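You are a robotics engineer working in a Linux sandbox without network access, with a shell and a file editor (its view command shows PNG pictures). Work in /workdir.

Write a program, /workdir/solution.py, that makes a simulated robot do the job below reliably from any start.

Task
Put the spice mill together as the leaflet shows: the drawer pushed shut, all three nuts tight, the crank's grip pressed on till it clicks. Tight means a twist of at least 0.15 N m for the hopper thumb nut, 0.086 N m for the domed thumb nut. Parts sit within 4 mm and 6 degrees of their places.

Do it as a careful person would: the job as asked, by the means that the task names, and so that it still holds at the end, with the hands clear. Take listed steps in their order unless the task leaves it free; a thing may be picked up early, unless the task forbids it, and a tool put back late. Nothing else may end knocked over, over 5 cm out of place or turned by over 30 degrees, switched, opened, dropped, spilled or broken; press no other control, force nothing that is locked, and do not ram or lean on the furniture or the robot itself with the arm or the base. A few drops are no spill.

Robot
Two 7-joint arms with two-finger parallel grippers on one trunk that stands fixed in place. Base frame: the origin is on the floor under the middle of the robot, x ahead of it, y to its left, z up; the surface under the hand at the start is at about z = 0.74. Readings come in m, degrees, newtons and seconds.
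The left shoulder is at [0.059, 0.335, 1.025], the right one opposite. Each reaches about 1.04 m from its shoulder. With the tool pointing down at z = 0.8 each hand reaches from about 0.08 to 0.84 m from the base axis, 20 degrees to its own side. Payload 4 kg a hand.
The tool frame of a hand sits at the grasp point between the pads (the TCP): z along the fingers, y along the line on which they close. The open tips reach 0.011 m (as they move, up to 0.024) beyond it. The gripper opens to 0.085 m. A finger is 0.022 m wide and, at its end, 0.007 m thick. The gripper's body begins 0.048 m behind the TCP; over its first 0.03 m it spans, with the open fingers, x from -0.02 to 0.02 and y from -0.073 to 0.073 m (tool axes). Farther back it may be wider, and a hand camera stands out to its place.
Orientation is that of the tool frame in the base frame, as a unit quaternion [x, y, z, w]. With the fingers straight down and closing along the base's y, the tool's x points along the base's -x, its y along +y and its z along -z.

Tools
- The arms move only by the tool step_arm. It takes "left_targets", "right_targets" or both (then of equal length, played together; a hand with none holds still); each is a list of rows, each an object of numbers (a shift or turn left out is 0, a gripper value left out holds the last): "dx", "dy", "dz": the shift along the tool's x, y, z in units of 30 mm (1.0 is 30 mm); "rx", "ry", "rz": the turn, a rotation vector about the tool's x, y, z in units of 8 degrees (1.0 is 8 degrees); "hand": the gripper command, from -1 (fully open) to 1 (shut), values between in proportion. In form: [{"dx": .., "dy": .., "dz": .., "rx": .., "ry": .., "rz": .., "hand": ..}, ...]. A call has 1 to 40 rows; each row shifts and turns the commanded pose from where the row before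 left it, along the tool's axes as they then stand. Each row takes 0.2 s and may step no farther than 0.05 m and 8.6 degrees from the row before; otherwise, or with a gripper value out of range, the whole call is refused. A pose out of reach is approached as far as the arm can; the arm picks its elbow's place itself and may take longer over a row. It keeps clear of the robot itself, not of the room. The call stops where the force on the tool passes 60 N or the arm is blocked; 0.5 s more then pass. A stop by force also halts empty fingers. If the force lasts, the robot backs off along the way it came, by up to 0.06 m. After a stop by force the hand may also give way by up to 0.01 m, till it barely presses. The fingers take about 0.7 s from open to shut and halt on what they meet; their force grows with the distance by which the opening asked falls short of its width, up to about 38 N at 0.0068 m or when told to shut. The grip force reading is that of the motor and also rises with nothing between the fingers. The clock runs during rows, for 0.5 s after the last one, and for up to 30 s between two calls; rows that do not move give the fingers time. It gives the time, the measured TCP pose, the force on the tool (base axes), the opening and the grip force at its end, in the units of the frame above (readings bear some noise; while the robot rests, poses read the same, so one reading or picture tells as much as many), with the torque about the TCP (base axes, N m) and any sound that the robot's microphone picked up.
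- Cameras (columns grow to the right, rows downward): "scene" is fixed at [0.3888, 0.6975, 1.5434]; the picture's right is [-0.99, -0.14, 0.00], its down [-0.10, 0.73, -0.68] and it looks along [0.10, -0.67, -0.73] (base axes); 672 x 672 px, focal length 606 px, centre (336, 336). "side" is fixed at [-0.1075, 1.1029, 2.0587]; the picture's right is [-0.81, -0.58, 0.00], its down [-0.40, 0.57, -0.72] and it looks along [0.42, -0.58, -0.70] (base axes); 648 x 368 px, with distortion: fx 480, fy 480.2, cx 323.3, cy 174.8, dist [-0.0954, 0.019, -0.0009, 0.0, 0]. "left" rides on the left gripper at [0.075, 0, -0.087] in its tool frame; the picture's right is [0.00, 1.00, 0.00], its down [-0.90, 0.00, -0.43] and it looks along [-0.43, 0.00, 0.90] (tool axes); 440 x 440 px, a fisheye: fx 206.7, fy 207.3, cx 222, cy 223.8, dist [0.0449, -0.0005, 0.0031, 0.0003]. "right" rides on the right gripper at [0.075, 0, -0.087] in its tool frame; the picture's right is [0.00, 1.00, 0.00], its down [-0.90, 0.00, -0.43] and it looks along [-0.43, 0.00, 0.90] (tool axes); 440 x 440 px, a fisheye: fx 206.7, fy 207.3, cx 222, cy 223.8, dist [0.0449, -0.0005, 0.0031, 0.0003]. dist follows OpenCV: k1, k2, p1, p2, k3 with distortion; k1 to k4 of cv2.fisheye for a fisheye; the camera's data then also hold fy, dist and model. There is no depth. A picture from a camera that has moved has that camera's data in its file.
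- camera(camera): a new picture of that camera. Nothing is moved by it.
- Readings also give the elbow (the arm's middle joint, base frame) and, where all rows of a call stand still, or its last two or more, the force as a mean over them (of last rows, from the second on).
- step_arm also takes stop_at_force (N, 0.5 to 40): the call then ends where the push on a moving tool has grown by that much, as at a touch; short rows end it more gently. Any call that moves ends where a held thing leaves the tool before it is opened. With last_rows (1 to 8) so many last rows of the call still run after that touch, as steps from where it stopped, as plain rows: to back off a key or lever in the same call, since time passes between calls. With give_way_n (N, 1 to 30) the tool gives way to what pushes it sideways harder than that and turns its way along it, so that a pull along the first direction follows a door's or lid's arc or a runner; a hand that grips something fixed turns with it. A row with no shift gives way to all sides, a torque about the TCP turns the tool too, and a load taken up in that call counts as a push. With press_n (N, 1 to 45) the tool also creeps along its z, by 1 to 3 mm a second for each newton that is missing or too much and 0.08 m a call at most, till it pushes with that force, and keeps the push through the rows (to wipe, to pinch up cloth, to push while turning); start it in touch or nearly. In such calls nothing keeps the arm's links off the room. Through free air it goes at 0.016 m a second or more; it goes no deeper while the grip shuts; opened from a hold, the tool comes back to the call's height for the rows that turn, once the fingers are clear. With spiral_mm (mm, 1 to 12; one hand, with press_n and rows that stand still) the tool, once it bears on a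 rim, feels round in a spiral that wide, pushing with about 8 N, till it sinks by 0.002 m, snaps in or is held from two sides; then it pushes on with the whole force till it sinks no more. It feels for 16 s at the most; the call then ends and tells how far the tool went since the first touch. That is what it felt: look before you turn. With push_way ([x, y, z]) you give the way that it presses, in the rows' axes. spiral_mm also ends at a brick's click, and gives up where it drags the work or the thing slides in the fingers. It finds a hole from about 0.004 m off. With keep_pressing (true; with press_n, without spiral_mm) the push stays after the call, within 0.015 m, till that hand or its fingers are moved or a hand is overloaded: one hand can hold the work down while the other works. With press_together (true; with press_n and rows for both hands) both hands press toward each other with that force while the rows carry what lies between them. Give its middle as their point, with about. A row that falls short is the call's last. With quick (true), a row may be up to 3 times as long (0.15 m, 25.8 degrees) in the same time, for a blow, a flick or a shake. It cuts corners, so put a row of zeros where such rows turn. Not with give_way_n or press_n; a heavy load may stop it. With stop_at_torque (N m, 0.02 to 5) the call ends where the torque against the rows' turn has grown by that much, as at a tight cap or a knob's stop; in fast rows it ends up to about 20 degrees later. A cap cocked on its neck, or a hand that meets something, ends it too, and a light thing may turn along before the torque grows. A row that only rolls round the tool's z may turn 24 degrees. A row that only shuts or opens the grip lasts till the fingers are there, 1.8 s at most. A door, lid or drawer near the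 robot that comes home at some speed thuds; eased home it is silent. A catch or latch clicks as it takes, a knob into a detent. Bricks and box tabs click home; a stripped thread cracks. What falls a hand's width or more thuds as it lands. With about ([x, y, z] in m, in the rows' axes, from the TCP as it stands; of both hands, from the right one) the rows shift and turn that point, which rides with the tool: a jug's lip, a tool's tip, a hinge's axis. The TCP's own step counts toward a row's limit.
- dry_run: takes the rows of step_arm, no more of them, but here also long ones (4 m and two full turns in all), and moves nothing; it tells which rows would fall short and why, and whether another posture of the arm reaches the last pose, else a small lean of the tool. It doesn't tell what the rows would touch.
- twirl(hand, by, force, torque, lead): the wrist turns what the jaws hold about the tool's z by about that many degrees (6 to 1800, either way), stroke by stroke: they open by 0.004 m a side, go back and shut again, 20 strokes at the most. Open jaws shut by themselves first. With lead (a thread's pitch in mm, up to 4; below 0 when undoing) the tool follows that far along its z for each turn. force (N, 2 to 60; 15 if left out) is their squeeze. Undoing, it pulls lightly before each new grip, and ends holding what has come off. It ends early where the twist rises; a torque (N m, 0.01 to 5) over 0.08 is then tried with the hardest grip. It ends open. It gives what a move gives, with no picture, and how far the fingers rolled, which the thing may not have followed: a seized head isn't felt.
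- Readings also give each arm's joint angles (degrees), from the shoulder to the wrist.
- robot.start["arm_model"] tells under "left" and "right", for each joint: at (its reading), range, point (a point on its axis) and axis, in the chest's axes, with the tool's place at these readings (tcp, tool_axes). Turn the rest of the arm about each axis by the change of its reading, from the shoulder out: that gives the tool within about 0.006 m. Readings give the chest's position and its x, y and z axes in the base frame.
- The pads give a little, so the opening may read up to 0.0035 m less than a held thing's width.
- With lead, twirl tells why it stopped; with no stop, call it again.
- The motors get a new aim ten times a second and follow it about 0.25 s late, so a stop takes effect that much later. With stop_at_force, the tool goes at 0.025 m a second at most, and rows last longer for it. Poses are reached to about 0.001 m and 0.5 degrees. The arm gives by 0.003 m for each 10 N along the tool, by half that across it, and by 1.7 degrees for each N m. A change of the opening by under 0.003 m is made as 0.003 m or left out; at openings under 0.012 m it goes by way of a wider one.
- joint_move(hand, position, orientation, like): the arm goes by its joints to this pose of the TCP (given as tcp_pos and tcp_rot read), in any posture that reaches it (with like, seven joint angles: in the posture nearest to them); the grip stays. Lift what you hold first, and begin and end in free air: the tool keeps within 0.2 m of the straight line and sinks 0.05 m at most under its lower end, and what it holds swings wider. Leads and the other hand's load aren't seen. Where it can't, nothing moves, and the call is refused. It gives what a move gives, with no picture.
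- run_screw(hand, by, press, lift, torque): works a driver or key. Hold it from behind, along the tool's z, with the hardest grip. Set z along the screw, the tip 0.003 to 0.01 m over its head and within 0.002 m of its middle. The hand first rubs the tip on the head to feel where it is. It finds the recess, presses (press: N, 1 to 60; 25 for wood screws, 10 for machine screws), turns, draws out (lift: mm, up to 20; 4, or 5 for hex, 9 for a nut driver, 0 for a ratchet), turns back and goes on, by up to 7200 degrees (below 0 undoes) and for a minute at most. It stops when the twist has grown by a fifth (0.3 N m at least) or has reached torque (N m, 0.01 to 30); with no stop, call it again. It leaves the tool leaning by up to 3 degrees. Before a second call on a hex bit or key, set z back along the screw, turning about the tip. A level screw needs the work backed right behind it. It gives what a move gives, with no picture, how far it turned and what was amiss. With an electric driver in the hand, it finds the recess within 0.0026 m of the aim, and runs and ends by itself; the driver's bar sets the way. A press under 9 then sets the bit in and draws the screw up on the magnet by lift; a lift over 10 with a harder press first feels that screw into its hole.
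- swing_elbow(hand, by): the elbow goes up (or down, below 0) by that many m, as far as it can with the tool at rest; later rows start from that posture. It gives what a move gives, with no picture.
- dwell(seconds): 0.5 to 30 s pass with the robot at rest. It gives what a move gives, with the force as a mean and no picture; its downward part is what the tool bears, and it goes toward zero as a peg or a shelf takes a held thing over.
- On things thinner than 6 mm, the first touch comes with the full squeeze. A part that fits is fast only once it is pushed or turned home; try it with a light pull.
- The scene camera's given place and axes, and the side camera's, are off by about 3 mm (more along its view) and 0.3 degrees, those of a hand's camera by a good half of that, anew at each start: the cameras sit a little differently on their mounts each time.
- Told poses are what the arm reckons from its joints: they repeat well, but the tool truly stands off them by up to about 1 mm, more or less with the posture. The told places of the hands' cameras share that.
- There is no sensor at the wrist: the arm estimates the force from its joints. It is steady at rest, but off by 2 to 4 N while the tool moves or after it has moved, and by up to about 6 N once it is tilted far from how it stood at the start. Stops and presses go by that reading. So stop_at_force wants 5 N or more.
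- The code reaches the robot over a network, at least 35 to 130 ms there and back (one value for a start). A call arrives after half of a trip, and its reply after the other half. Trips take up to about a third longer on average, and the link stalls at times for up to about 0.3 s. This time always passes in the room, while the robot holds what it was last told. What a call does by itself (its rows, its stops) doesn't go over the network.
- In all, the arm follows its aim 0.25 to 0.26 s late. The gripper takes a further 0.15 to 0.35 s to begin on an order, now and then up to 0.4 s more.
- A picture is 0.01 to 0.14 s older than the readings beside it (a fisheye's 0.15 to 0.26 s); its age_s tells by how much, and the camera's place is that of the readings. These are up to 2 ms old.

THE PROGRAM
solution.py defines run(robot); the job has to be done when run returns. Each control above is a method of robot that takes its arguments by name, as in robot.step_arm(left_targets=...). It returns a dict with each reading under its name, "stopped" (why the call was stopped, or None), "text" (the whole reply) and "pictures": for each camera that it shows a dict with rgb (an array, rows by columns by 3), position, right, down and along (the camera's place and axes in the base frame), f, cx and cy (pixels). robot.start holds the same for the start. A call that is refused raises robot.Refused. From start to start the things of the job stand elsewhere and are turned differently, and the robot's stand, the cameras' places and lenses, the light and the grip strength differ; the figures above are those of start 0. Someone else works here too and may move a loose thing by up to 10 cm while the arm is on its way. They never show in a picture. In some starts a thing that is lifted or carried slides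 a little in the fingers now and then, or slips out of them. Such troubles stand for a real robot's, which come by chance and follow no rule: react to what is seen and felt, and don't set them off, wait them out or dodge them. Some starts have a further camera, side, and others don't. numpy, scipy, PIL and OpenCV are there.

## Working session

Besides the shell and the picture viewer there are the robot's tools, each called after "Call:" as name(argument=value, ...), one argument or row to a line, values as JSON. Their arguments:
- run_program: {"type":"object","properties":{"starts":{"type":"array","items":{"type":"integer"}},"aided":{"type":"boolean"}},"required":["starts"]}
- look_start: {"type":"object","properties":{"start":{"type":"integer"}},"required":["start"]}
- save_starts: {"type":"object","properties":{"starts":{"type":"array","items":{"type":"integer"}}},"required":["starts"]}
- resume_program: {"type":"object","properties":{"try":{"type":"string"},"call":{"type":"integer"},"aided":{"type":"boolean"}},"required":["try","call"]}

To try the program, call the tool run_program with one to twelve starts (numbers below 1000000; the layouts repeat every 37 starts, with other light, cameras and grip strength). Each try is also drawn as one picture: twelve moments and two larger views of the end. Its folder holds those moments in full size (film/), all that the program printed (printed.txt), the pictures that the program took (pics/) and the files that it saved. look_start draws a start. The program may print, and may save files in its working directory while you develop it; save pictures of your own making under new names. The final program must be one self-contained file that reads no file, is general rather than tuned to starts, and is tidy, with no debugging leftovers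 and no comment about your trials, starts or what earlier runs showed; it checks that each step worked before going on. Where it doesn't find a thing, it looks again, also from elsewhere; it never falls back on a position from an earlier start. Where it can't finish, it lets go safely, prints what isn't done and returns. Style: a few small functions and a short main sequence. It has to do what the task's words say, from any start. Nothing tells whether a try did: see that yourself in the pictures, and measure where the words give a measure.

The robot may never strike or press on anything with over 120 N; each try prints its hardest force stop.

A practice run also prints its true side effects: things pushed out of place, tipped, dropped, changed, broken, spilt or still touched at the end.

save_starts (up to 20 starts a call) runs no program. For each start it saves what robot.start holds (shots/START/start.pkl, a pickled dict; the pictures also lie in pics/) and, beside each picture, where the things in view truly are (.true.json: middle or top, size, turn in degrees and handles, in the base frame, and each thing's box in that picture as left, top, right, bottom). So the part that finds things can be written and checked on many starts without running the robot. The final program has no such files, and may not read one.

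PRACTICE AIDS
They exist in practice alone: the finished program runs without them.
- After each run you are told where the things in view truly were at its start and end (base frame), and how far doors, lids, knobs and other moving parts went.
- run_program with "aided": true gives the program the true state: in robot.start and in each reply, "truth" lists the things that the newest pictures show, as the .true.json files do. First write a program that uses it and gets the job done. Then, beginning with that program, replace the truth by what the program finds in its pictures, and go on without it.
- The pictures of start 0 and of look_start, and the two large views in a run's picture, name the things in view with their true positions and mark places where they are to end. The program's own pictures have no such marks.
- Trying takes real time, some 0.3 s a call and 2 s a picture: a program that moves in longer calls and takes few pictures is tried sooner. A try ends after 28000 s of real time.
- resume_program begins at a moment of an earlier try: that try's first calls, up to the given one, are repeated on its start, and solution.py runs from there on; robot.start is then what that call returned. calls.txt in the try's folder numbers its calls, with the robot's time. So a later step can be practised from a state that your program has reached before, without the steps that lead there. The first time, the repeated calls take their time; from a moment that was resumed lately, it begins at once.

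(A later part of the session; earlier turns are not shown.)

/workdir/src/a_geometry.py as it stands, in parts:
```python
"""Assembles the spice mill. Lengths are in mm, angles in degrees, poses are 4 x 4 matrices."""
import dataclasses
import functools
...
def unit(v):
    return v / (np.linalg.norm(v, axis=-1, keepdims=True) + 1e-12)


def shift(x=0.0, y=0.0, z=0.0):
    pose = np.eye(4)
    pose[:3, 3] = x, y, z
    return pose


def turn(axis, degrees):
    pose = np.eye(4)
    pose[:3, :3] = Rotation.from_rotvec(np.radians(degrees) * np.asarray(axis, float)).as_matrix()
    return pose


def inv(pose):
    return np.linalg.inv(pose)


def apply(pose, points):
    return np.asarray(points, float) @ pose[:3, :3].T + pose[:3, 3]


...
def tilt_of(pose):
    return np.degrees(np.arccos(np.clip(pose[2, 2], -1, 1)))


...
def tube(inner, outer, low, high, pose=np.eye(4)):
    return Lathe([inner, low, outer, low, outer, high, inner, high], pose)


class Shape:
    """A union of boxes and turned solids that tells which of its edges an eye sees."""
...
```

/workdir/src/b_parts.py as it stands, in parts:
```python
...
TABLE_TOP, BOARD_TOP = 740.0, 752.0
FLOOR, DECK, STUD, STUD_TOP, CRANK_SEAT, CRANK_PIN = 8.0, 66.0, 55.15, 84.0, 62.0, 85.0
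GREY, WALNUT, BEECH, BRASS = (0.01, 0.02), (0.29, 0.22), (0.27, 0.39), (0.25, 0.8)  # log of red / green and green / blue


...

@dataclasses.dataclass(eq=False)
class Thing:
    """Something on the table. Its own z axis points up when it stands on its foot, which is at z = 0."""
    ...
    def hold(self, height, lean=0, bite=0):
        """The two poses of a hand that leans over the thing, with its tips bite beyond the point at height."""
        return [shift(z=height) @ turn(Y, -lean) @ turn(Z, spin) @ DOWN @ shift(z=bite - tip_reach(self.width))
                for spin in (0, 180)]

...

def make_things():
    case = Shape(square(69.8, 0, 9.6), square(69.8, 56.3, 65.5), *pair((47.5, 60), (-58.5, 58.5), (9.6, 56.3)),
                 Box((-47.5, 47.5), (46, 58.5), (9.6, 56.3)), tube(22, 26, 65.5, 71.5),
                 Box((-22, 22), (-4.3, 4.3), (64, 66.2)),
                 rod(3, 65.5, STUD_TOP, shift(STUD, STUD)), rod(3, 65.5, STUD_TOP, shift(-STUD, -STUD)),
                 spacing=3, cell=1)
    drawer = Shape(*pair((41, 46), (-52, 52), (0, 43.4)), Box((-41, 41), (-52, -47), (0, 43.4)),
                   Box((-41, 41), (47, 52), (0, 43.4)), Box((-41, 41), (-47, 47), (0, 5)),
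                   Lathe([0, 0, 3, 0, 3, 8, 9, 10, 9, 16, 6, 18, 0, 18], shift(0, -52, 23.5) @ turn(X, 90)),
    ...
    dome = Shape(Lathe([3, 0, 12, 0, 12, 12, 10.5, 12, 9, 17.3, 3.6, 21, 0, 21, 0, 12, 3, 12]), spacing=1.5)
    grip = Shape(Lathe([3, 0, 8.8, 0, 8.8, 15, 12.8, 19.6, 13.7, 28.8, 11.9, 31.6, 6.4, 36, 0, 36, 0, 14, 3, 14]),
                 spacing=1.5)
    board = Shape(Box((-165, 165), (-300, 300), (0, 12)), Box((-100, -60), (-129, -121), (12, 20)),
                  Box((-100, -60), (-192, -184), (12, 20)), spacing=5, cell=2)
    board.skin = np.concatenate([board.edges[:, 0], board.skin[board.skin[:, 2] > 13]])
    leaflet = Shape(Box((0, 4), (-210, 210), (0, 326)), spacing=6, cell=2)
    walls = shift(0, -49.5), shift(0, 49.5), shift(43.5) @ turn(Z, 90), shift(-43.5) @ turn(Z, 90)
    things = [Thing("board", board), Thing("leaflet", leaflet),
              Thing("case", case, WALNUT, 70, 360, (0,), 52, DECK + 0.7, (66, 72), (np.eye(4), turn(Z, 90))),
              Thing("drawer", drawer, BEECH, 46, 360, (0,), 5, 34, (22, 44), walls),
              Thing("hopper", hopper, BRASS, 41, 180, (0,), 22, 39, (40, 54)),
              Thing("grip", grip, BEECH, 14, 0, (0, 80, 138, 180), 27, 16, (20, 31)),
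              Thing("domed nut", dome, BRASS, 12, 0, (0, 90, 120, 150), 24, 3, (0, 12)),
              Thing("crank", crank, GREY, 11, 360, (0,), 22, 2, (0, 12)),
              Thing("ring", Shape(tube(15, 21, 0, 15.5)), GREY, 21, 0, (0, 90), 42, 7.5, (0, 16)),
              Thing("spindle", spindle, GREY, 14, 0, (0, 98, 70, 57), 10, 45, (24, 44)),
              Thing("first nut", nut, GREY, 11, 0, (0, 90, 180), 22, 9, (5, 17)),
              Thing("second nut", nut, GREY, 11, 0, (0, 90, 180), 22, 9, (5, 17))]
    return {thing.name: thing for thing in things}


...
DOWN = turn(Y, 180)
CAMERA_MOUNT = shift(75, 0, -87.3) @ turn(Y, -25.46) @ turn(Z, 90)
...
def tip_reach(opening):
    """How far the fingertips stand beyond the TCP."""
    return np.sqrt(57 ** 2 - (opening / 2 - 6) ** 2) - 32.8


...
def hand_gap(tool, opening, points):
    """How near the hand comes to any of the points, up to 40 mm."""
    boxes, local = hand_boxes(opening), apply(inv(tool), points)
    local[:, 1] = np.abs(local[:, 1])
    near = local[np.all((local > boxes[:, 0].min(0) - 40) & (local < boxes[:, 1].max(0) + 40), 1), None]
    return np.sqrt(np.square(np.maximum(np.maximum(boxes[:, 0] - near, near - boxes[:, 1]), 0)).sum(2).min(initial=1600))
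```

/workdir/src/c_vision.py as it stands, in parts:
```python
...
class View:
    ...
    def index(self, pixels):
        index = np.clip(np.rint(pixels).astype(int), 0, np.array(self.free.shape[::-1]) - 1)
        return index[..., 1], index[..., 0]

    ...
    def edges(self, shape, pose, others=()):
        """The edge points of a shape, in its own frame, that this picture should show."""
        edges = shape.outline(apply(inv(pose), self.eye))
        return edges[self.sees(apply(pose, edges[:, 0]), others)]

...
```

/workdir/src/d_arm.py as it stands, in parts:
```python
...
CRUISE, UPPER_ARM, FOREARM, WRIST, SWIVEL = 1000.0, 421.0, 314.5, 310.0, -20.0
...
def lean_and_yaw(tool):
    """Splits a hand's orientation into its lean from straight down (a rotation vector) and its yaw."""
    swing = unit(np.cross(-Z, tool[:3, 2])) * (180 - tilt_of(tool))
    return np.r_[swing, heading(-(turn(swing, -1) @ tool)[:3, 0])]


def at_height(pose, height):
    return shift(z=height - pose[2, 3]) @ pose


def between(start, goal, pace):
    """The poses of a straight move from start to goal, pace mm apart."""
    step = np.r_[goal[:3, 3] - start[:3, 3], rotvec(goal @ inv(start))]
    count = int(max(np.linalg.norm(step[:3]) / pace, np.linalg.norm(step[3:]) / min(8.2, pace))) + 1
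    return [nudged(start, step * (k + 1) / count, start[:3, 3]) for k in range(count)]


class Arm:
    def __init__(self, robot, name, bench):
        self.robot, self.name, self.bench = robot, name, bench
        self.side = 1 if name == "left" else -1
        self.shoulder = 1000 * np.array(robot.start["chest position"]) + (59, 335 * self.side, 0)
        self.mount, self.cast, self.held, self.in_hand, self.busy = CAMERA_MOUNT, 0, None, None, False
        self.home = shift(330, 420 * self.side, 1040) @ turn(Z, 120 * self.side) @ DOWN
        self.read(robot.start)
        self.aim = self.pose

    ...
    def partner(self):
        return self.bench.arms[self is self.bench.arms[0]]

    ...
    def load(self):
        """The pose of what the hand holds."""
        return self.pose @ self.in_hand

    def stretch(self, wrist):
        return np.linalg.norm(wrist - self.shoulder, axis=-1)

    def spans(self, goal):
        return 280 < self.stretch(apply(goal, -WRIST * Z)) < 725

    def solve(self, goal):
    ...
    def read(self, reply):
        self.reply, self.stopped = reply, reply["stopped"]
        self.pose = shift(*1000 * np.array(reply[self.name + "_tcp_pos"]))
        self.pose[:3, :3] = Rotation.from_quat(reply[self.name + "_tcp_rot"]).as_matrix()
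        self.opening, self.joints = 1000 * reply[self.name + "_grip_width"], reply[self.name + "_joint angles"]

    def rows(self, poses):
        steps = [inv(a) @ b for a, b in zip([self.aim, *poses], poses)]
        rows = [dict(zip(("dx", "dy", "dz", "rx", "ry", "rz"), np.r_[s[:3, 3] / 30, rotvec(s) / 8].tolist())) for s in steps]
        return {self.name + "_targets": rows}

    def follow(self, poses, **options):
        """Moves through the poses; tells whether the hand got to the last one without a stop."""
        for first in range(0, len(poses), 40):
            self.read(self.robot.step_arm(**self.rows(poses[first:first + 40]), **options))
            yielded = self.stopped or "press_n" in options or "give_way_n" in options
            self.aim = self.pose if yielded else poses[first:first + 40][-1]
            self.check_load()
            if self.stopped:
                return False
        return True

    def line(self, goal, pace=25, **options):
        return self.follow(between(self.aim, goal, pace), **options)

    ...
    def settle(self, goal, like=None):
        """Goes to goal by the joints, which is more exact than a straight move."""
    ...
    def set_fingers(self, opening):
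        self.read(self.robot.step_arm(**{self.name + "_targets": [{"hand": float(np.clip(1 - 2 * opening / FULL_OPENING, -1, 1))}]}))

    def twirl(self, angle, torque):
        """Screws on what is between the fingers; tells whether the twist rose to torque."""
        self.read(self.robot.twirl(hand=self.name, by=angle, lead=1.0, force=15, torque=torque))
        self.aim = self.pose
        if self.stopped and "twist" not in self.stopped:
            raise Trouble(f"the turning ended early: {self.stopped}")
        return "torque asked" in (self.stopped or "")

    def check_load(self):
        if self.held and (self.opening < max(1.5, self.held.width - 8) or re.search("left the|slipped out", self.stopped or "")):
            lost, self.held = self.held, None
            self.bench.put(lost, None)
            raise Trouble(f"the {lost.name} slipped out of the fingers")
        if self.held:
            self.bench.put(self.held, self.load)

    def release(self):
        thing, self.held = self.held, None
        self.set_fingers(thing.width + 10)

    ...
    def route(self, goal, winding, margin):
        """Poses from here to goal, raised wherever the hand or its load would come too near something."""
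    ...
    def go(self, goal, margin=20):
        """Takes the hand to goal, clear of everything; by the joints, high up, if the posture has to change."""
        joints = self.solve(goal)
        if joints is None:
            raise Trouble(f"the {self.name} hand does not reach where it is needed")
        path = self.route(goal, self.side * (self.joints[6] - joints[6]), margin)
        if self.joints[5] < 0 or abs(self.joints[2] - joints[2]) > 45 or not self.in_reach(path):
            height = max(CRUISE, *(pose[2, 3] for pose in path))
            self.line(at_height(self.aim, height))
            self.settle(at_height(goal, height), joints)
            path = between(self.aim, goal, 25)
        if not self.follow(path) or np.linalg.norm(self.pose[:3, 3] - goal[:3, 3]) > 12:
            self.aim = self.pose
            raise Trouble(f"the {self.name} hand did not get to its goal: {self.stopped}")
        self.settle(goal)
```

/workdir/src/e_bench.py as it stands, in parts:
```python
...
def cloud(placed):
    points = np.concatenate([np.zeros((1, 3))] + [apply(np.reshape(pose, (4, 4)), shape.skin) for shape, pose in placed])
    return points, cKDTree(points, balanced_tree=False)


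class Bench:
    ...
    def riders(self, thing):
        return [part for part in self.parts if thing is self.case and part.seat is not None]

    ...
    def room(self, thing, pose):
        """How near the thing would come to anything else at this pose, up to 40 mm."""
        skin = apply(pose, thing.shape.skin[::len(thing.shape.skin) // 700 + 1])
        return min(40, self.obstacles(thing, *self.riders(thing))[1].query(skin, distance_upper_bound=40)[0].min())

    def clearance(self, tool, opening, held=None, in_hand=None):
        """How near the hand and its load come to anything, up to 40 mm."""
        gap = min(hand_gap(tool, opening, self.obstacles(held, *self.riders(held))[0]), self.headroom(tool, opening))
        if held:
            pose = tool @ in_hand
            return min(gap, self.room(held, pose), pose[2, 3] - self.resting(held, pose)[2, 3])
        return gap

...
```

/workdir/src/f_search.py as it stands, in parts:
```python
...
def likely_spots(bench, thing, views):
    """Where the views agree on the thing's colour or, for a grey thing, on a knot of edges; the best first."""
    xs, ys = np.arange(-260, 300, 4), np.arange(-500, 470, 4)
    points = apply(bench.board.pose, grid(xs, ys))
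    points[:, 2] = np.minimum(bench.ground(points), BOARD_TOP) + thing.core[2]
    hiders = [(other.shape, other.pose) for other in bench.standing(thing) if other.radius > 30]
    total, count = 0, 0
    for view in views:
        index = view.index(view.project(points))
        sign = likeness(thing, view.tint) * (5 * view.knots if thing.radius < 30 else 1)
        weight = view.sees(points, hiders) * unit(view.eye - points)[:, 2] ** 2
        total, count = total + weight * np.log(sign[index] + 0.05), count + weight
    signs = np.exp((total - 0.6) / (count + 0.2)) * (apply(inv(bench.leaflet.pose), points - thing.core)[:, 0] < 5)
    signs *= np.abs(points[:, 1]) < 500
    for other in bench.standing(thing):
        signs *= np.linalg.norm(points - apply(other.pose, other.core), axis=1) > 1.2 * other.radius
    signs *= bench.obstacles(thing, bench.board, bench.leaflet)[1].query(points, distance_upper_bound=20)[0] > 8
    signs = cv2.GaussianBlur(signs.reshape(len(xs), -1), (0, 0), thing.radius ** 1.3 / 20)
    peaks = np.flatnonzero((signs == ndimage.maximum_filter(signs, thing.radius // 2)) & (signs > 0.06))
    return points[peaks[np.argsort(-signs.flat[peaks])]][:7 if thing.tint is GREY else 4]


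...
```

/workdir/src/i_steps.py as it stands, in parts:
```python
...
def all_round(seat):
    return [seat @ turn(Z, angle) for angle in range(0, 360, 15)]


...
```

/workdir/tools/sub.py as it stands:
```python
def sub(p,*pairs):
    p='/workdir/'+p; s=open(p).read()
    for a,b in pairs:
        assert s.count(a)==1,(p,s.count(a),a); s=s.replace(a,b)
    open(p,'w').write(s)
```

```bash
cd /workdir; for d in runs/02[78]_* runs/030_*; do grep -h -B3 "TROUBLE" $d/log.txt | grep -v "^--" | grep -A3 -B0 -E "TROUBLE|pick " | grep -E "TROUBLE" | cut -c1-190 | sed "s|^|${d#runs/} |"; done | head -50; python3 - <<'E'
import pickle
d=pickle.load(open('/workdir/layouts/0.pkl','rb'))['info']
print(d['arm_model']['left']['range'])
E
```

```text
027_start0 [67 118s] TROUBLE the sides of the case could not be seen ['place_case', 'find_front']
027_start0 [116 180s] TROUBLE the sides of the case could not be seen ['place_case', 'find_front']
027_start0 [231 342s] TROUBLE the drawer slipped out of the fingers ['insert_drawer', 'fetch', 'set_aside', 'pick', 'rise', 'line', 'follow', 'check_load']
027_start0 [410 579s] TROUBLE the drawer could not be made ready ['insert_drawer', 'fetch']
027_start0 [537 743s] TROUBLE the drawer slipped out of the fingers ['insert_drawer', 'fetch', 'set_aside', 'pick', 'rise', 'line', 'follow', 'check_load']
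027_start0 [686 919s] TROUBLE the drawer could not be made ready ['insert_drawer', 'fetch']
027_start0 [867 1157s] TROUBLE the drawer could not be made ready ['insert_drawer', 'fetch']
027_start0 [1016 1330s] TROUBLE the drawer could not be made ready ['insert_drawer', 'fetch']
027_start1 [155 248s] TROUBLE the drawer did not go into the case ['insert_drawer']
027_start2 [111 181s] TROUBLE the drawer slipped out of the fingers ['insert_drawer', 'go', 'follow', 'check_load']
027_start3 [147 218s] TROUBLE the drawer did not go into the case ['insert_drawer']
027_start3 [284 395s] TROUBLE the drawer did not go into the case ['insert_drawer']
027_start3 [386 522s] TROUBLE the drawer did not go into the case ['insert_drawer']
027_start3 [519 694s] TROUBLE the drawer did not go into the case ['insert_drawer']
027_start3 [631 845s] TROUBLE the drawer did not go into the case ['insert_drawer']
027_start3 [709 957s] TROUBLE the case slipped out of the fingers ['insert_drawer', 'place_case', 'pick', 'rise', 'line', 'follow', 'check_load']
027_start30 [143 218s] TROUBLE the drawer did not go into the case ['insert_drawer']
027_start30 [316 448s] TROUBLE the drawer is not shut ['shut_drawer']
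027_start4 [147 240s] TROUBLE the drawer is not shut ['shut_drawer']
027_start4 [231 334s] TROUBLE the drawer is not shut ['shut_drawer']
027_start4 [319 438s] TROUBLE the drawer is not shut ['shut_drawer']
027_start4 [407 548s] TROUBLE the drawer is not shut ['shut_drawer']
028_start1 [428 955s] TROUBLE the crank did not go down on its seat ['fit_crank', 'mount', 'lower']
028_start2 [451 966s] TROUBLE the crank slipped out of the fingers ['fit_crank', 'mount', 'fetch', 'pick', 'rise', 'line', 'follow', 'check_load']
028_start2 [523 1061s] TROUBLE the crank slipped out of the fingers ['fit_crank', 'mount', 'lower', 'go', 'follow', 'check_load']
028_start2 [669 1261s] TROUBLE the crank slipped out of the fingers ['fit_crank', 'mount', 'lower', 'go', 'follow', 'check_load']
028_start2 [867 1749s] TROUBLE the grip slipped out of the fingers ['fit_grip', 'mount', 'fetch', 'set_aside', 'put_down', 'go', 'follow', 'check_load']
028_start27 [398 921s] TROUBLE the crank did not go down on its seat ['fit_crank', 'mount', 'lower']
028_start27 [538 1080s] TROUBLE the crank did not go down on its seat ['fit_crank', 'mount', 'lower']
028_start27 [678 1242s] TROUBLE the crank did not go down on its seat ['fit_crank', 'mount', 'lower']
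028_start27 [818 1397s] TROUBLE the crank did not go down on its seat ['fit_crank', 'mount', 'lower']
028_start27 [958 1552s] TROUBLE the crank did not go down on its seat ['fit_crank', 'mount', 'lower']
028_start27 [1131 1980s] TROUBLE there is no way to take hold of the grip ['fit_grip', 'mount', 'fetch', 'set_aside', 'plan_move']
028_start27 [1180 2042s] TROUBLE there is no way to take hold of the grip ['fit_grip', 'mount', 'fetch', 'set_aside', 'plan_move']
028_start27 [1229 2102s] TROUBLE there is no way to take hold of the grip ['fit_grip', 'mount', 'fetch', 'set_aside', 'plan_move']
028_start27 [1278 2163s] TROUBLE there is no way to take hold of the grip ['fit_grip', 'mount', 'fetch', 'set_aside', 'plan_move']
028_start27 [1327 2226s] TROUBLE there is no way to take hold of the grip ['fit_grip', 'mount', 'fetch', 'set_aside', 'plan_move']
028_start27 [1376 2290s] TROUBLE there is no way to take hold of the grip ['fit_grip', 'mount', 'fetch', 'set_aside', 'plan_move']
028_start3 [157 244s] TROUBLE the ring slipped out of the fingers ['mount', 'fetch', 'set_aside', 'put_down', 'go', 'follow', 'check_load']
028_start30 [311 654s] TROUBLE the case is not where it was ['fit_nut', 'mount', 'lower', 'sight']
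028_start30 [499 1078s] TROUBLE the crank did not go down on its seat ['fit_crank', 'mount', 'lower']
028_start4 [359 722s] TROUBLE the second nut slipped out of the fingers ['fit_nut', 'mount', 'fetch', 'set_aside', 'put_down', 'go', 'follow', 'check_load']
028_start4 [399 766s] TROUBLE there is no way to take hold of the second nut ['fit_nut', 'mount', 'fetch', 'set_aside', 'plan_move']
028_start4 [443 820s] TROUBLE there is no way to take hold of the second nut ['fit_nut', 'mount', 'fetch', 'set_aside', 'plan_move']
028_start4 [487 869s] TROUBLE there is no way to take hold of the second nut ['fit_nut', 'mount', 'fetch', 'set_aside', 'plan_move']
028_start4 [531 918s] TROUBLE there is no way to take hold of the second nut ['fit_nut', 'mount', 'fetch', 'set_aside', 'plan_move']
028_start4 [575 967s] TROUBLE there is no way to take hold of the second nut ['fit_nut', 'mount', 'fetch', 'set_aside', 'plan_move']
028_start5 [512 1090s] TROUBLE the crank did not go down on its seat ['fit_crank', 'mount', 'lower']
028_start5 [684 1544s] TROUBLE it found no way there; nothing moved ['fit_grip', 'mount', 'fetch', 'set_aside', 'put_down', 'go', 'settle', '_answer']
028_start5 [687 1548s] TROUBLE it found no way there; nothing moved ['let_go', 'put_down', 'go', 'settle', '_answer']
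[[-175.0, 175.0], [-126.0, 126.0], [-175.0, 175.0], [2.0, 145.0], [-175.0, 175.0], [-117.0, 117.0], [-175.0, 175.0]]
```

```bash
cd /workdir; for d in runs/027_start{0,2,3} runs/028_start{2,3,4}; do for n in $(grep "slipped" $d/log.txt | grep TROUBLE | sed 's/^\[\([0-9]*\) .*/\1/'); do echo "${d#runs/} $(grep "^\[$n .*TROUBLE" $d/log.txt | cut -d' ' -f5,6)"; awk -v n=$n '$1>=n-7 && $1<=n && $3=="step_arm"' $d/calllog.txt | tail -3 | sed 's/step_arm//; s/_targets//; s/F=.*j=\[[^]]*\]//' | cut -c1-150; done; done; grep -c "pick " runs/02[78]_*/log.txt | tr '\n' ' '
```

```text
027_start0 drawer slipped
228 338.6  {'left': 5, 'stop_at_force': 7} p=[689.1 388.9 806.7] w=18.7   
230 340.8  {'left': 1} p=[689.2 388.9 807.2] w=4.8   
231 342.4  {'left': 4} p=[689.1 388.9 822.1] w=0.0  stopped in row 4 (left hand): the held thing left the tool; the commanded pose is now the measured
027_start0 drawer slipped
534 739.8  {'left': 5, 'stop_at_force': 7} p=[504.2 327.5 806.9] w=18.7   
536 741.8  {'left': 1} p=[504.3 327.4 807.2] w=5.3   
537 743.3  {'left': 4} p=[504.4 327.7 822.4] w=0.0   
027_start2 drawer slipped
107 177.5  {'left': 1} p=[395.8 214.9 801.4] w=4.8   
108 178.9  {'left': 4} p=[395.5 214.4 816.3] w=4.8   
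111 181.1  {'left': 15} p=[371.6 178.7 864.1] w=0.0  stopped in row 5 (left hand): the held thing left the tool; the commanded pose is now the measure
027_start3 case slipped
706 952.9  {'left': 5, 'stop_at_force': 7} p=[556.5 127.7 839. ] w=66.3   
708 955.5  {'left': 1} p=[556.3 127.7 839.5] w=51.9   
709 957.4  {'left': 4} p=[556.4 127.8 854.2] w=40.2  stopped in row 4 (left hand): the held thing left the tool; the commanded pose is now the measure
028_start2 crank slipped
447 961.9  {'right': 5, 'stop_at_force': 7} p=[521.5   7.5 778.2] w=36.1   
449 963.9  {'right': 1} p=[521.4   7.8 777.9] w=22.0   
451 965.7  {'right': 4} p=[521.2   7.8 793.1] w=0.0  stopped in row 4 (right hand): the held thing left the tool; the commanded pose is now the measur
028_start2 crank slipped
518 1055.8  {'right': 1} p=[521.1   7.7 778. ] w=22.0   
520 1057.7  {'right': 4} p=[521.7   7.4 792.8] w=22.0   
523 1061.0  {'right': 23} p=[516.8  28.4 860.8] w=0.0  stopped in row 6 (right hand): the held thing left the tool; the commanded pose is now the meas
028_start2 crank slipped
664 1255.9  {'right': 1} p=[521.3   8.3 778. ] w=22.0   
666 1258.0  {'right': 4} p=[521.4   8.3 792.9] w=22.0   
669 1261.3  {'right': 23} p=[518.1  24.1 858.8] w=0.0  stopped in row 5 (right hand): the held thing left the tool; the commanded pose is now the meas
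028_start2 grip slipped
862 1744.9  {'right': 1} p=[ 564.1 -277.4  769.1] w=26.8   
864 1746.8  {'right': 4} p=[ 564.1 -277.5  783.2] w=26.8   
867 1748.9  {'right': 29} p=[ 559.3 -250.4  787.7] w=0.0  stopped in row 5 (right hand): the held thing left the tool; the commanded pose is now the m
028_start3 ring slipped
152 239.7  {'left': 1} p=[781.1 221.2 774.4] w=41.7   
154 241.5  {'left': 4} p=[780.9 221.7 788.9] w=41.7   
157 243.5  {'left': 16} p=[705.5 206.4 797.7] w=0.0  stopped in row 5 (left hand): the held thing left the tool; the commanded pose is now the measure
028_start4 second nut
354 716.7  {'left': 1} p=[738.5  31.3 768.9] w=21.9   
356 718.6  {'left': 4} p=[739.   30.5 784.4] w=21.9   
359 721.5  {'left': 23} p=[701.   50.3 815.4] w=0.0  stopped in row 4 (left hand): the held thing left the tool; the commanded pose is now the measure
runs/027_start0/log.txt:25 runs/027_start1/log.txt:3 runs/027_start2/log.txt:3 runs/027_start27/log.txt:1 runs/027_start3/log.txt:9 runs/027_start30/log.txt:4 runs/027_start35/log.txt:1 runs/027_start4/log.txt:1 runs/028_start1/log.txt:13 runs/028_start2/log.txt:22 runs/028_start27/log.txt:13 runs/028_start3/log.txt:16 runs/028_start30/log.txt:14 runs/028_start35/log.txt:12 runs/028_start4/log.txt:7 runs/028_start5/log.txt:14 
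```

```bash
cd /workdir; cp -r src /tmp/src_old; python3 - <<'E'
import pickle,glob,numpy as np
A=[pickle.load(open(f,'rb'))['info'] for f in glob.glob('layouts/*.pkl')]
print(np.ptp([a['chest position'] for a in A],axis=0), np.abs(np.array([a['chest axes'] for a in A])-np.eye(3)).max())
print(A[0]['arm_model']['left']['point'][:2])
E
cat > /tmp/e.py <<'E'
from sub import sub
s=open('src/b_parts.py').read()
i,j=s.index('@dataclasses.dataclass(eq=False)\nclass Thing'),s.index('def make_things')
s=s[:i]+'''def all_round(pose, step=15):
    return [pose @ turn(Z, angle) for angle in range(0, 360, step)]


@dataclasses.dataclass(eq=False)
class Hold:
    pose: np.ndarray  # of the hand, in the frame of the thing
    width: float  # between the fingers
    length: float  # of the line along which the pads touch the thing


@dataclasses.dataclass(eq=False)
class Thing:
    """Something on the table. Its own z axis points up when it stands on its foot, which is at z = 0."""

    name: str
    shape: Shape
    tint: tuple = GREY
    radius: float = 0  # of its body
    period: int = 0  # it looks the same when turned by this angle; 0 for a round thing
    tilts: tuple = (0,)  # at which it can lie
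    width: float = 0  # between the fingers
    tips: float = 0  # the height of the fingertips when it is held from above
    band: tuple = ()  # the heights between which the fingers can hold it from the side
    seats: list = ()  # the poses in the case to which it may be brought
    entry: float = 0  # how far over its seat it meets what guides it there
    handles: tuple = (np.eye(4),)  # where it is held across the y axis; the first suits its mounting
    pose: np.ndarray = None  # None while it is not known where it is
    seat: np.ndarray = None  # its pose in the case, once it is mounted
    turned: float = 0  # how far it has been screwed on

    @property
    def core(self):
        return np.array([0, 0, self.shape.middle[2] if self.tint is not GREY else 8])

    @property
    def elbowroom(self):
        """How far from the case its core has to be for the hand to get at it."""
        return 62 if tilt_of(self.pose) > 20 or self.name == "crank" else self.radius + 24 + 20 * (self.name == "drawer")

    def alike(self, pose):
        """The poses that look the same as this one."""
        return all_round(pose, self.period or 15)

    @functools.cached_property
    def holds(self):
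        """The holds from above, of which the first two suit its mounting, then those from the side and by the ends."""
        def hand(height, lean, spin, bite, width):
            return shift(z=height) @ turn(Y, -lean) @ turn(Z, spin) @ DOWN @ shift(z=bite - tip_reach(width))

        holds = [Hold(handle @ hand(self.tips + abs(lean) / 9, lean, spin, 0, self.width), self.width, 12 - abs(lean) / 1.5)
                 for lean in (0, 12, -12) for handle in self.handles for spin in (0, 180)]
        leans = range(-45, 46, 15) if self.period else range(0, 181, 10)
        for height, lean, spin, bite in itertools.product(np.linspace(*self.band, 5)[1:4], leans, (0, 180), (2, 6)) if self.band else ():
            pose = hand(height, lean, spin, bite, self.width)
            x, _, z = apply(inv(pose), np.outer(np.arange(*self.band) + 0.5, Z)).T
            depth = tip_reach(self.width) - z
            length = np.sum((depth > 0.5) & (np.abs(x) < np.minimum(10, 5 + depth)))
            holds += [Hold(handle @ pose, self.width, min(length, 12)) for handle in self.handles
                      if length >= 5 and hand_gap(handle @ pose, self.width + 3, self.shape.skin) > 0]
        tall = self.shape.edges[:, 0, 2].max()
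        if not self.period and tall < 50:
            holds += [Hold(hand(tall / 2, 90, spin, 5, tall), tall, 7) for spin in (90, 270)]
        return holds


'''+s[j:]
i,j=s.index('    things = [Thing("board"'),s.index('    return {thing.name')
s=s[:i]+'''    studs = [all_round(shift(side * STUD, side * STUD, NUT_SEAT + THREAD)) for side in (1, -1)]
    deck, top = all_round(shift(z=DECK)), all_round(shift(z=DOME_SEAT + THREAD))
    things = [Thing("board", board), Thing("leaflet", leaflet),
              Thing("case", case, WALNUT, 70, 360, (0,), 52, DECK + 0.7, handles=all_round(np.eye(4), 30)[:6]),
              Thing("drawer", drawer, BEECH, 46, 360, (0,), 5, 34, (22, 44), [shift(0, -130, FLOOR)], handles=walls),
              Thing("hopper", hopper, BRASS, 41, 180, (0,), 22, 39, (40, 54), deck[3::12], 46),
              Thing("grip", grip, BEECH, 14, 0, (0, 80, 138, 180), 27, 16, (20, 31), top, 12.5),
              Thing("domed nut", dome, BRASS, 12, 0, (0, 90, 120, 150), 24, 3, (0, 12), top, 6.5),
              Thing("crank", crank, GREY, 11, 360, (0,), 22, 2, (0, 12), top, 23),
              Thing("ring", Shape(tube(15, 21, 0, 15.5)), GREY, 21, 0, (0, 90), 42, 7.5, (0, 16), deck, 6),
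              Thing("spindle", spindle, GREY, 14, 0, (0, 98, 70, 57), 10, 45, (24, 44), deck, 16),
              Thing("first nut", nut, GREY, 11, 0, (0, 90, 180), 22, 9, (5, 17), studs[0], 8.5),
              Thing("second nut", nut, GREY, 11, 0, (0, 90, 180), 22, 9, (5, 17), studs[1], 8.5)]
'''+s[j:]
s=s.replace('''FLOOR, DECK, STUD, STUD_TOP, CRANK_SEAT, CRANK_PIN = 8.0, 66.0, 55.15, 84.0, 62.0, 85.0
''','''FLOOR, DECK, STUD, STUD_TOP, CRANK_SEAT, CRANK_PIN = 8.0, 66.0, 55.15, 84.0, 62.0, 85.0
NUT_SEAT, DOME_SEAT, THREAD = DECK + 4, DECK + 74, 5.5
''')
open('src/b_parts.py','w').write(s)

sub('src/d_arm.py',
('''        self.mount, self.cast, self.held, self.in_hand, self.busy = CAMERA_MOUNT, 0, None, None, False
''','''        self.mount, self.cast, self.busy, self.sounds = CAMERA_MOUNT, 0, False, []
        self.held, self.hold, self.in_hand = None, None, None
'''),
('''        return 280 < self.stretch(apply(goal, -WRIST * Z)) < 725
''','''        """Whether goal is within the arm's length and away from where the other hand is parked."""
        ends = apply(goal, [0 * Z, -WRIST * Z])
        return 280 < self.stretch(ends[1]) < 730 and np.hypot(*(ends - self.partner.home[:3, 3]).T[:2]).min() > 220

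    def drawn_in(self, pose):
        """The pose shifted toward the shoulder till the arm reaches it with ease."""
        wrist = apply(pose, -WRIST * Z) - self.shoulder
        excess = np.hypot(*wrist[:2]) - np.sqrt(705 ** 2 - wrist[2] ** 2)
        return shift(*-max(0, excess) * unit(wrist[:2])) @ pose
'''),
('''        self.opening, self.joints = 1000 * reply[self.name + "_grip_width"], reply[self.name + "_joint angles"]
''','''        self.opening, self.joints = 1000 * reply[self.name + "_grip_width"], reply[self.name + "_joint angles"]
        self.sounds.append(reply.get("heard"))
'''),
('''        """Screws on what is between the fingers; tells whether the twist rose to torque."""''','''        """Screws on what is between the fingers; tells how far they rolled and whether the twist rose to torque."""'''),
('''        return "torque asked" in (self.stopped or "")''','''        return self.reply.get("fingers rolled", 0), "torque asked" in (self.stopped or "")'''),
('max(1.5, self.held.width - 8)','max(1.5, self.hold.width - 8)'),
('''        thing, self.held = self.held, None
        self.set_fingers(thing.width + 10)''','''        self.held = None
        self.set_fingers(self.hold.width + 10)'''),
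('''            self.line(at_height(self.aim, height))
            self.settle(at_height(goal, height), joints)
            path = between(self.aim, goal, 25)
''','''            self.follow(self.route(self.drawn_in(at_height(self.aim, height)), 0, margin))
            self.settle(self.drawn_in(shift(*goal[:2, 3], height) @ turn(Z, lean_and_yaw(goal)[3]) @ DOWN), joints)
            path = self.route(goal, 0, margin)
'''))

sub('src/e_bench.py',
('''    points = np.concatenate([np.zeros((1, 3))] + [apply(np.reshape(pose, (4, 4)), shape.skin) for shape, pose in placed])
    return points, cKDTree(points, balanced_tree=False)
''','''    points = [np.zeros((1, 3))] + [apply(np.reshape(pose, (4, 4)), shape.skin) for shape, pose in placed]
    return cKDTree(np.concatenate(points), leafsize=64, balanced_tree=False, compact_nodes=False)


@contextlib.contextmanager
def supposing(poses):
    """Gives things other poses for a while, to try a plan out."""
    before = {thing: thing.pose for thing in poses}
    for thing, pose in poses.items():
        thing.pose = pose
    try:
        yield
    finally:
        for thing, pose in before.items():
            thing.pose = pose
'''),
('*self.riders(thing))[1].query','*self.riders(thing)).query'),
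('*self.riders(held))[0])','*self.riders(held)).data)'))
sub('src/a_geometry.py',('import dataclasses','import contextlib\nimport dataclasses'))
sub('src/f_search.py',('bench.leaflet)[1].query','bench.leaflet).query'))
E
PYTHONPATH=tools python3 /tmp/e.py; grep -h "heard" runs/0*/calllog.txt | sed 's/.*heard/heard/' | sort | uniq -c; grep -h "heard" runs/029_start35/log.txt runs/031_start35/log.txt | cut -c1-50 | head -3
```

```text
[0.0004 0.0004 0.0004] 0.0004
[[0.06, 0.33, -0.1284], [0.0607, 0.3353, 0.0]]
      2 heard', 'snap')]
heard: snap
heard: snap
```

```bash
cd /workdir; ls runs | grep -E "^0(29|31|32)"; for r in 029 031 032; do grep -E "^\[" runs/${r}_start35/log.txt | grep -v "confirm" | sed 's/array(//g; s/np.float64//g' | cut -c1-175 | head -24; done; grep -h -E "press_n|stop_at" runs/031_start35/calllog.txt | sed 's/T=.*j=\[[^]]*\]//' | cut -c1-170 | head
```

```text
029_start35
031_start35
032_start35
[578 1397s] [([536.,  59., 901.]), 3, -139.0)] [([506.,  27., 888.]), 3, 48.0)] [([479.,  -4., 903.]), 3, 42.0)]
[579 1400s] time: 1400.1
[580 1403s] 6 [-0.4 -0.5 -3.4] [0.0, 1.7, 5.4] None time: 1402.8
[581 1403s] [([535.,  59., 901.]), 3, -139.0)] [([506.,  27., 888.]), 3, 48.0)] [([479.,  -4., 903.]), 3, 42.0)] [([477.,  -6., 794.]), 0, -87.0)]
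[582 1406s] 10 [ 0.3 -1.  -4.2] [-0.6, 0.9, 10.9] None time: 1405.9
[583 1406s] [([536.,  58., 900.]), 2, -140.0)] [([507.,  26., 888.]), 4, 48.0)] [([479.,  -4., 903.]), 4, 42.0)] [([477.,  -6., 794.]), 0, -87.0)]
[584 1409s] 14 [ 0.5 -1.5 -4.5] [-0.5, 1.2, 13.7] None time: 1409.0
[585 1409s] [([537.,  58., 900.]), 1, -140.0)] [([507.,  26., 888.]), 4, 47.0)] [([479.,  -4., 903.]), 4, 41.0)] [([477.,  -6., 794.]), 0, -87.0)]
[586 1412s] 18 [ 1.2 -0.7 -5.3] [0.2, 1.5, 18.0] None time: 1412.1
[587 1412s] [([537.,  58., 899.]), 3, -140.0)] [([507.,  26., 888.]), 4, 47.0)] [([479.,  -4., 903.]), 4, 41.0)] [([477.,  -6., 794.]), 0, -87.0)]
[587 1412s] time: 1412.1
[589 1415s] [([535.,  59., 900.]), 3, -139.0)] [([506.,  27., 888.]), 3, 48.0)] [([479.,  -4., 903.]), 3, 42.0)] [([477.,  -6., 794.]), 0, -87.0)]
[593 1422s] END
[579 1403s] 12 None
[580 1405s] 15 None
[581 1407s] 18 snap
[584 1410s] [([535.,  59., 900.]), 3, -138.0)] [([506.,  27., 888.]), 3, 48.0)]
[588 1415s] pull [532.1  58.5 911.8] [-1.5, 0.3, 0.8] [([534.,  57., 902.]), 2, -139.0)] [([505.,  25., 889.]), 2, 48.0)]
[590 1416s] pull [531.9  58.5 913.1] [-1.7, -0.4, -0.9] [([534.,  58., 903.]), 1, -139.0)] [([505.,  25., 890.]), 1, 48.0)]
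[592 1418s] pull [532.4  58.6 914.8] [-1.5, -0.2, -0.8] [([534.,  58., 905.]), 1, -139.0)] [([505.,  26., 891.]), 1, 48.0)]
[594 1420s] pull [532.1  59.  916.3] [-1.8, -0.6, -0.7] [([534.,  58., 906.]), 1, -139.0)] [([505.,  26., 893.]), 1, 48.0)]
[597 1423s] free [([535.,  58., 904.]), 0, -139.0)] [([506.,  26., 890.]), 0, 48.0)] [([478.,  -6., 902.]), 0, 42.0)]
[612 1456s] first nut -40 0.1 0.0 None the twist at the wrist rose to the torque asked for [((831.0), 19.0), ((831.0), -147.0)]
[614 1468s] first nut -40 0.13 0.0 None the twist at the wrist rose to the torque asked for [((831.0), 18.0), ((831.0), -147.0)]
[616 1481s] first nut -40 0.16 -2.0 None the twist at the wrist rose to the torque asked for [((831.0), 15.0), ((831.0), -147.0)]
[618 1493s] first nut -40 0.19 -2.0 None the twist at the wrist rose to the torque asked for [((831.0), 17.0), ((831.0), -147.0)]
[620 1506s] first nut -40 0.22 -2.0 None the twist at the wrist rose to the torque asked for [((831.0), 21.0), ((831.0), -147.0)]
[622 1513s] first nut -40 0.26 -40.0 None None [((831.0), 60.0), ((831.0), -147.0)]
[635 1541s] second nut 60 0.2 1.0 None the twist at the wrist rose to the torque asked for [((831.0), 60.0), ((831.0), -149.0)]
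[637 1553s] second nut 60 0.25 1.0 None the twist at the wrist rose to the torque asked for [((831.0), 60.0), ((831.0), -154.0)]
[639 1565s] second nut 60 0.3 2.0 None the twist at the wrist rose to the torque asked for [((831.0), 60.0), ((831.0), -158.0)]
[641 1582s] second nut 60 0.4 60.0 None None [((831.0), 59.0), ((831.0), -161.0)]
[643 1591s] second nut 60 0.6 60.0 None None [((831.0), 57.0), ((831.0), -164.0)]
[645 1598s] second nut 60 1.0 60.0 None None [((831.0), 56.0), ((831.0), -165.0)]
[647 1610s] second nut -40 0.2 0.0 None the twist at the wrist rose to the torque asked for [((831.0), 56.0), ((831.0), -161.0)]
[649 1624s] second nut -40 0.3 -12.0 None the twist at the wrist rose to the torque asked for [((831.0), 56.0), ((831.0), -149.0)]
[651 1631s] second nut -40 0.4 -40.0 None None [((831.0), 56.0), ((831.0), -109.0)]
[584 1412s] left 19.599999999999998
[595 1427s] start {'spindle': [42.0], 'crank': [48.0], 'domed nut': [42.0], 'case': [-87.0]} [-0.38, 0.14, 0.09]
[598 1428s] 0 49.5 {'spindle': [42.0], 'crank': [48.0], 'domed nut': [43.0], 'case': [-87.0]} [-0.34, 0.05, -0.01]
[601 1430s] 1 51.2 {'spindle': [42.0], 'crank': [48.0], 'domed nut': [43.0], 'case': [-87.0]} [-0.31, 0.04, -0.02]
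[604 1432s] 2 52.6 {'spindle': [42.0], 'crank': [48.0], 'domed nut': [44.0], 'case': [-87.0]} [-0.32, -0.03, -0.08]
[607 1435s] 3 54.3 {'spindle': [42.0], 'crank': [48.0], 'domed nut': [44.0], 'case': [-87.0]} [-0.38, 0.01, -0.02]
[610 1437s] 4 55.8 {'spindle': [42.0], 'crank': [48.0], 'domed nut': [44.0], 'case': [-87.0]} [-0.32, 0.04, -0.06]
[613 1439s] 5 57.2 {'spindle': [42.0], 'crank': [48.0], 'domed nut': [45.0], 'case': [-87.0]} [-0.25, 0.03, -0.04]
[616 1441s] 6 58.6 {'spindle': [42.0], 'crank': [48.0], 'domed nut': [46.0], 'case': [-87.0]} [-0.26, 0.03, -0.05]
[619 1443s] 7 60.1 {'spindle': [42.0], 'crank': [48.0], 'domed nut': [47.0], 'case': [-87.0]} [-0.24, -0.08, 0.0]
[622 1445s] 0 59.0 {'spindle': [42.0], 'crank': [48.0], 'domed nut': [46.0], 'case': [-87.0]} [-0.18, -0.03, 0.25]
[625 1447s] 1 57.6 {'spindle': [42.0], 'crank': [48.0], 'domed nut': [45.0], 'case': [-87.0]} [-0.13, 0.05, 0.26]
[628 1449s] 2 55.9 {'spindle': [42.0], 'crank': [48.0], 'domed nut': [43.0], 'case': [-87.0]} [-0.09, 0.07, 0.22]
[631 1451s] 3 54.5 {'spindle': [42.0], 'crank': [48.0], 'domed nut': [42.0], 'case': [-87.0]} [-0.16, 0.1, 0.2]
[634 1454s] 4 53.0 {'spindle': [41.0], 'crank': [48.0], 'domed nut': [40.0], 'case': [-87.0]} [-0.14, 0.11, 0.2]
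[637 1456s] 5 51.6 {'spindle': [41.0], 'crank': [48.0], 'domed nut': [39.0], 'case': [-87.0]} [-0.16, 0.14, 0.2]
[640 1458s] 6 50.1 {'spindle': [41.0], 'crank': [48.0], 'domed nut': [37.0], 'case': [-87.0]} [-0.2, 0.22, 0.2]
[643 1460s] 7 48.7 {'spindle': [41.0], 'crank': [48.0], 'domed nut': [36.0], 'case': [-87.0]} [-0.32, 0.23, 0.22]
[646 1462s] 8 47.1 {'spindle': [41.0], 'crank': [48.0], 'domed nut': [34.0], 'case': [-87.0]} [-0.24, 0.25, 0.24]
[649 1464s] 9 45.6 {'spindle': [41.0], 'crank': [48.0], 'domed nut': [33.0], 'case': [-87.0]} [-0.28, 0.26, 0.2]
[651 1468s] END
578 1400.5 step_arm {'left_targets': 11, 'stop_at_force': 5} p=[534.   55.9 942.9] w=0.0 F=[-0.5, 2.0, 2.5]  stopped in row 10 (left hand): the force on the tool changed 
579 1402.7 step_arm {'left_targets': 8, 'press_n': 12} p=[533.9  54.7 941.7] w=0.0 F=[-0.3, 2.4, 11.4]   
580 1404.9 step_arm {'left_targets': 8, 'press_n': 15} p=[534.   54.9 940.9] w=0.0 F=[-0.4, 1.2, 14.8]   
581 1407.2 step_arm {'left_targets': 8, 'press_n': 18} p=[535.1  55.3 940.4] w=0.0 F=[0.0, 2.2, 17.8]   [('heard', 'snap')]
609 1443.3 step_arm {'right_targets': 5, 'stop_at_force': 7} p=[535.9 -58.7 854.7] w=37.6 F=[-0.2, 3.6, 3.6]   
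632 1528.6 step_arm {'right_targets': 5, 'stop_at_force': 7} p=[418.6  44.9 855.5] w=36.4 F=[-0.2, 3.3, 4.1]   
```

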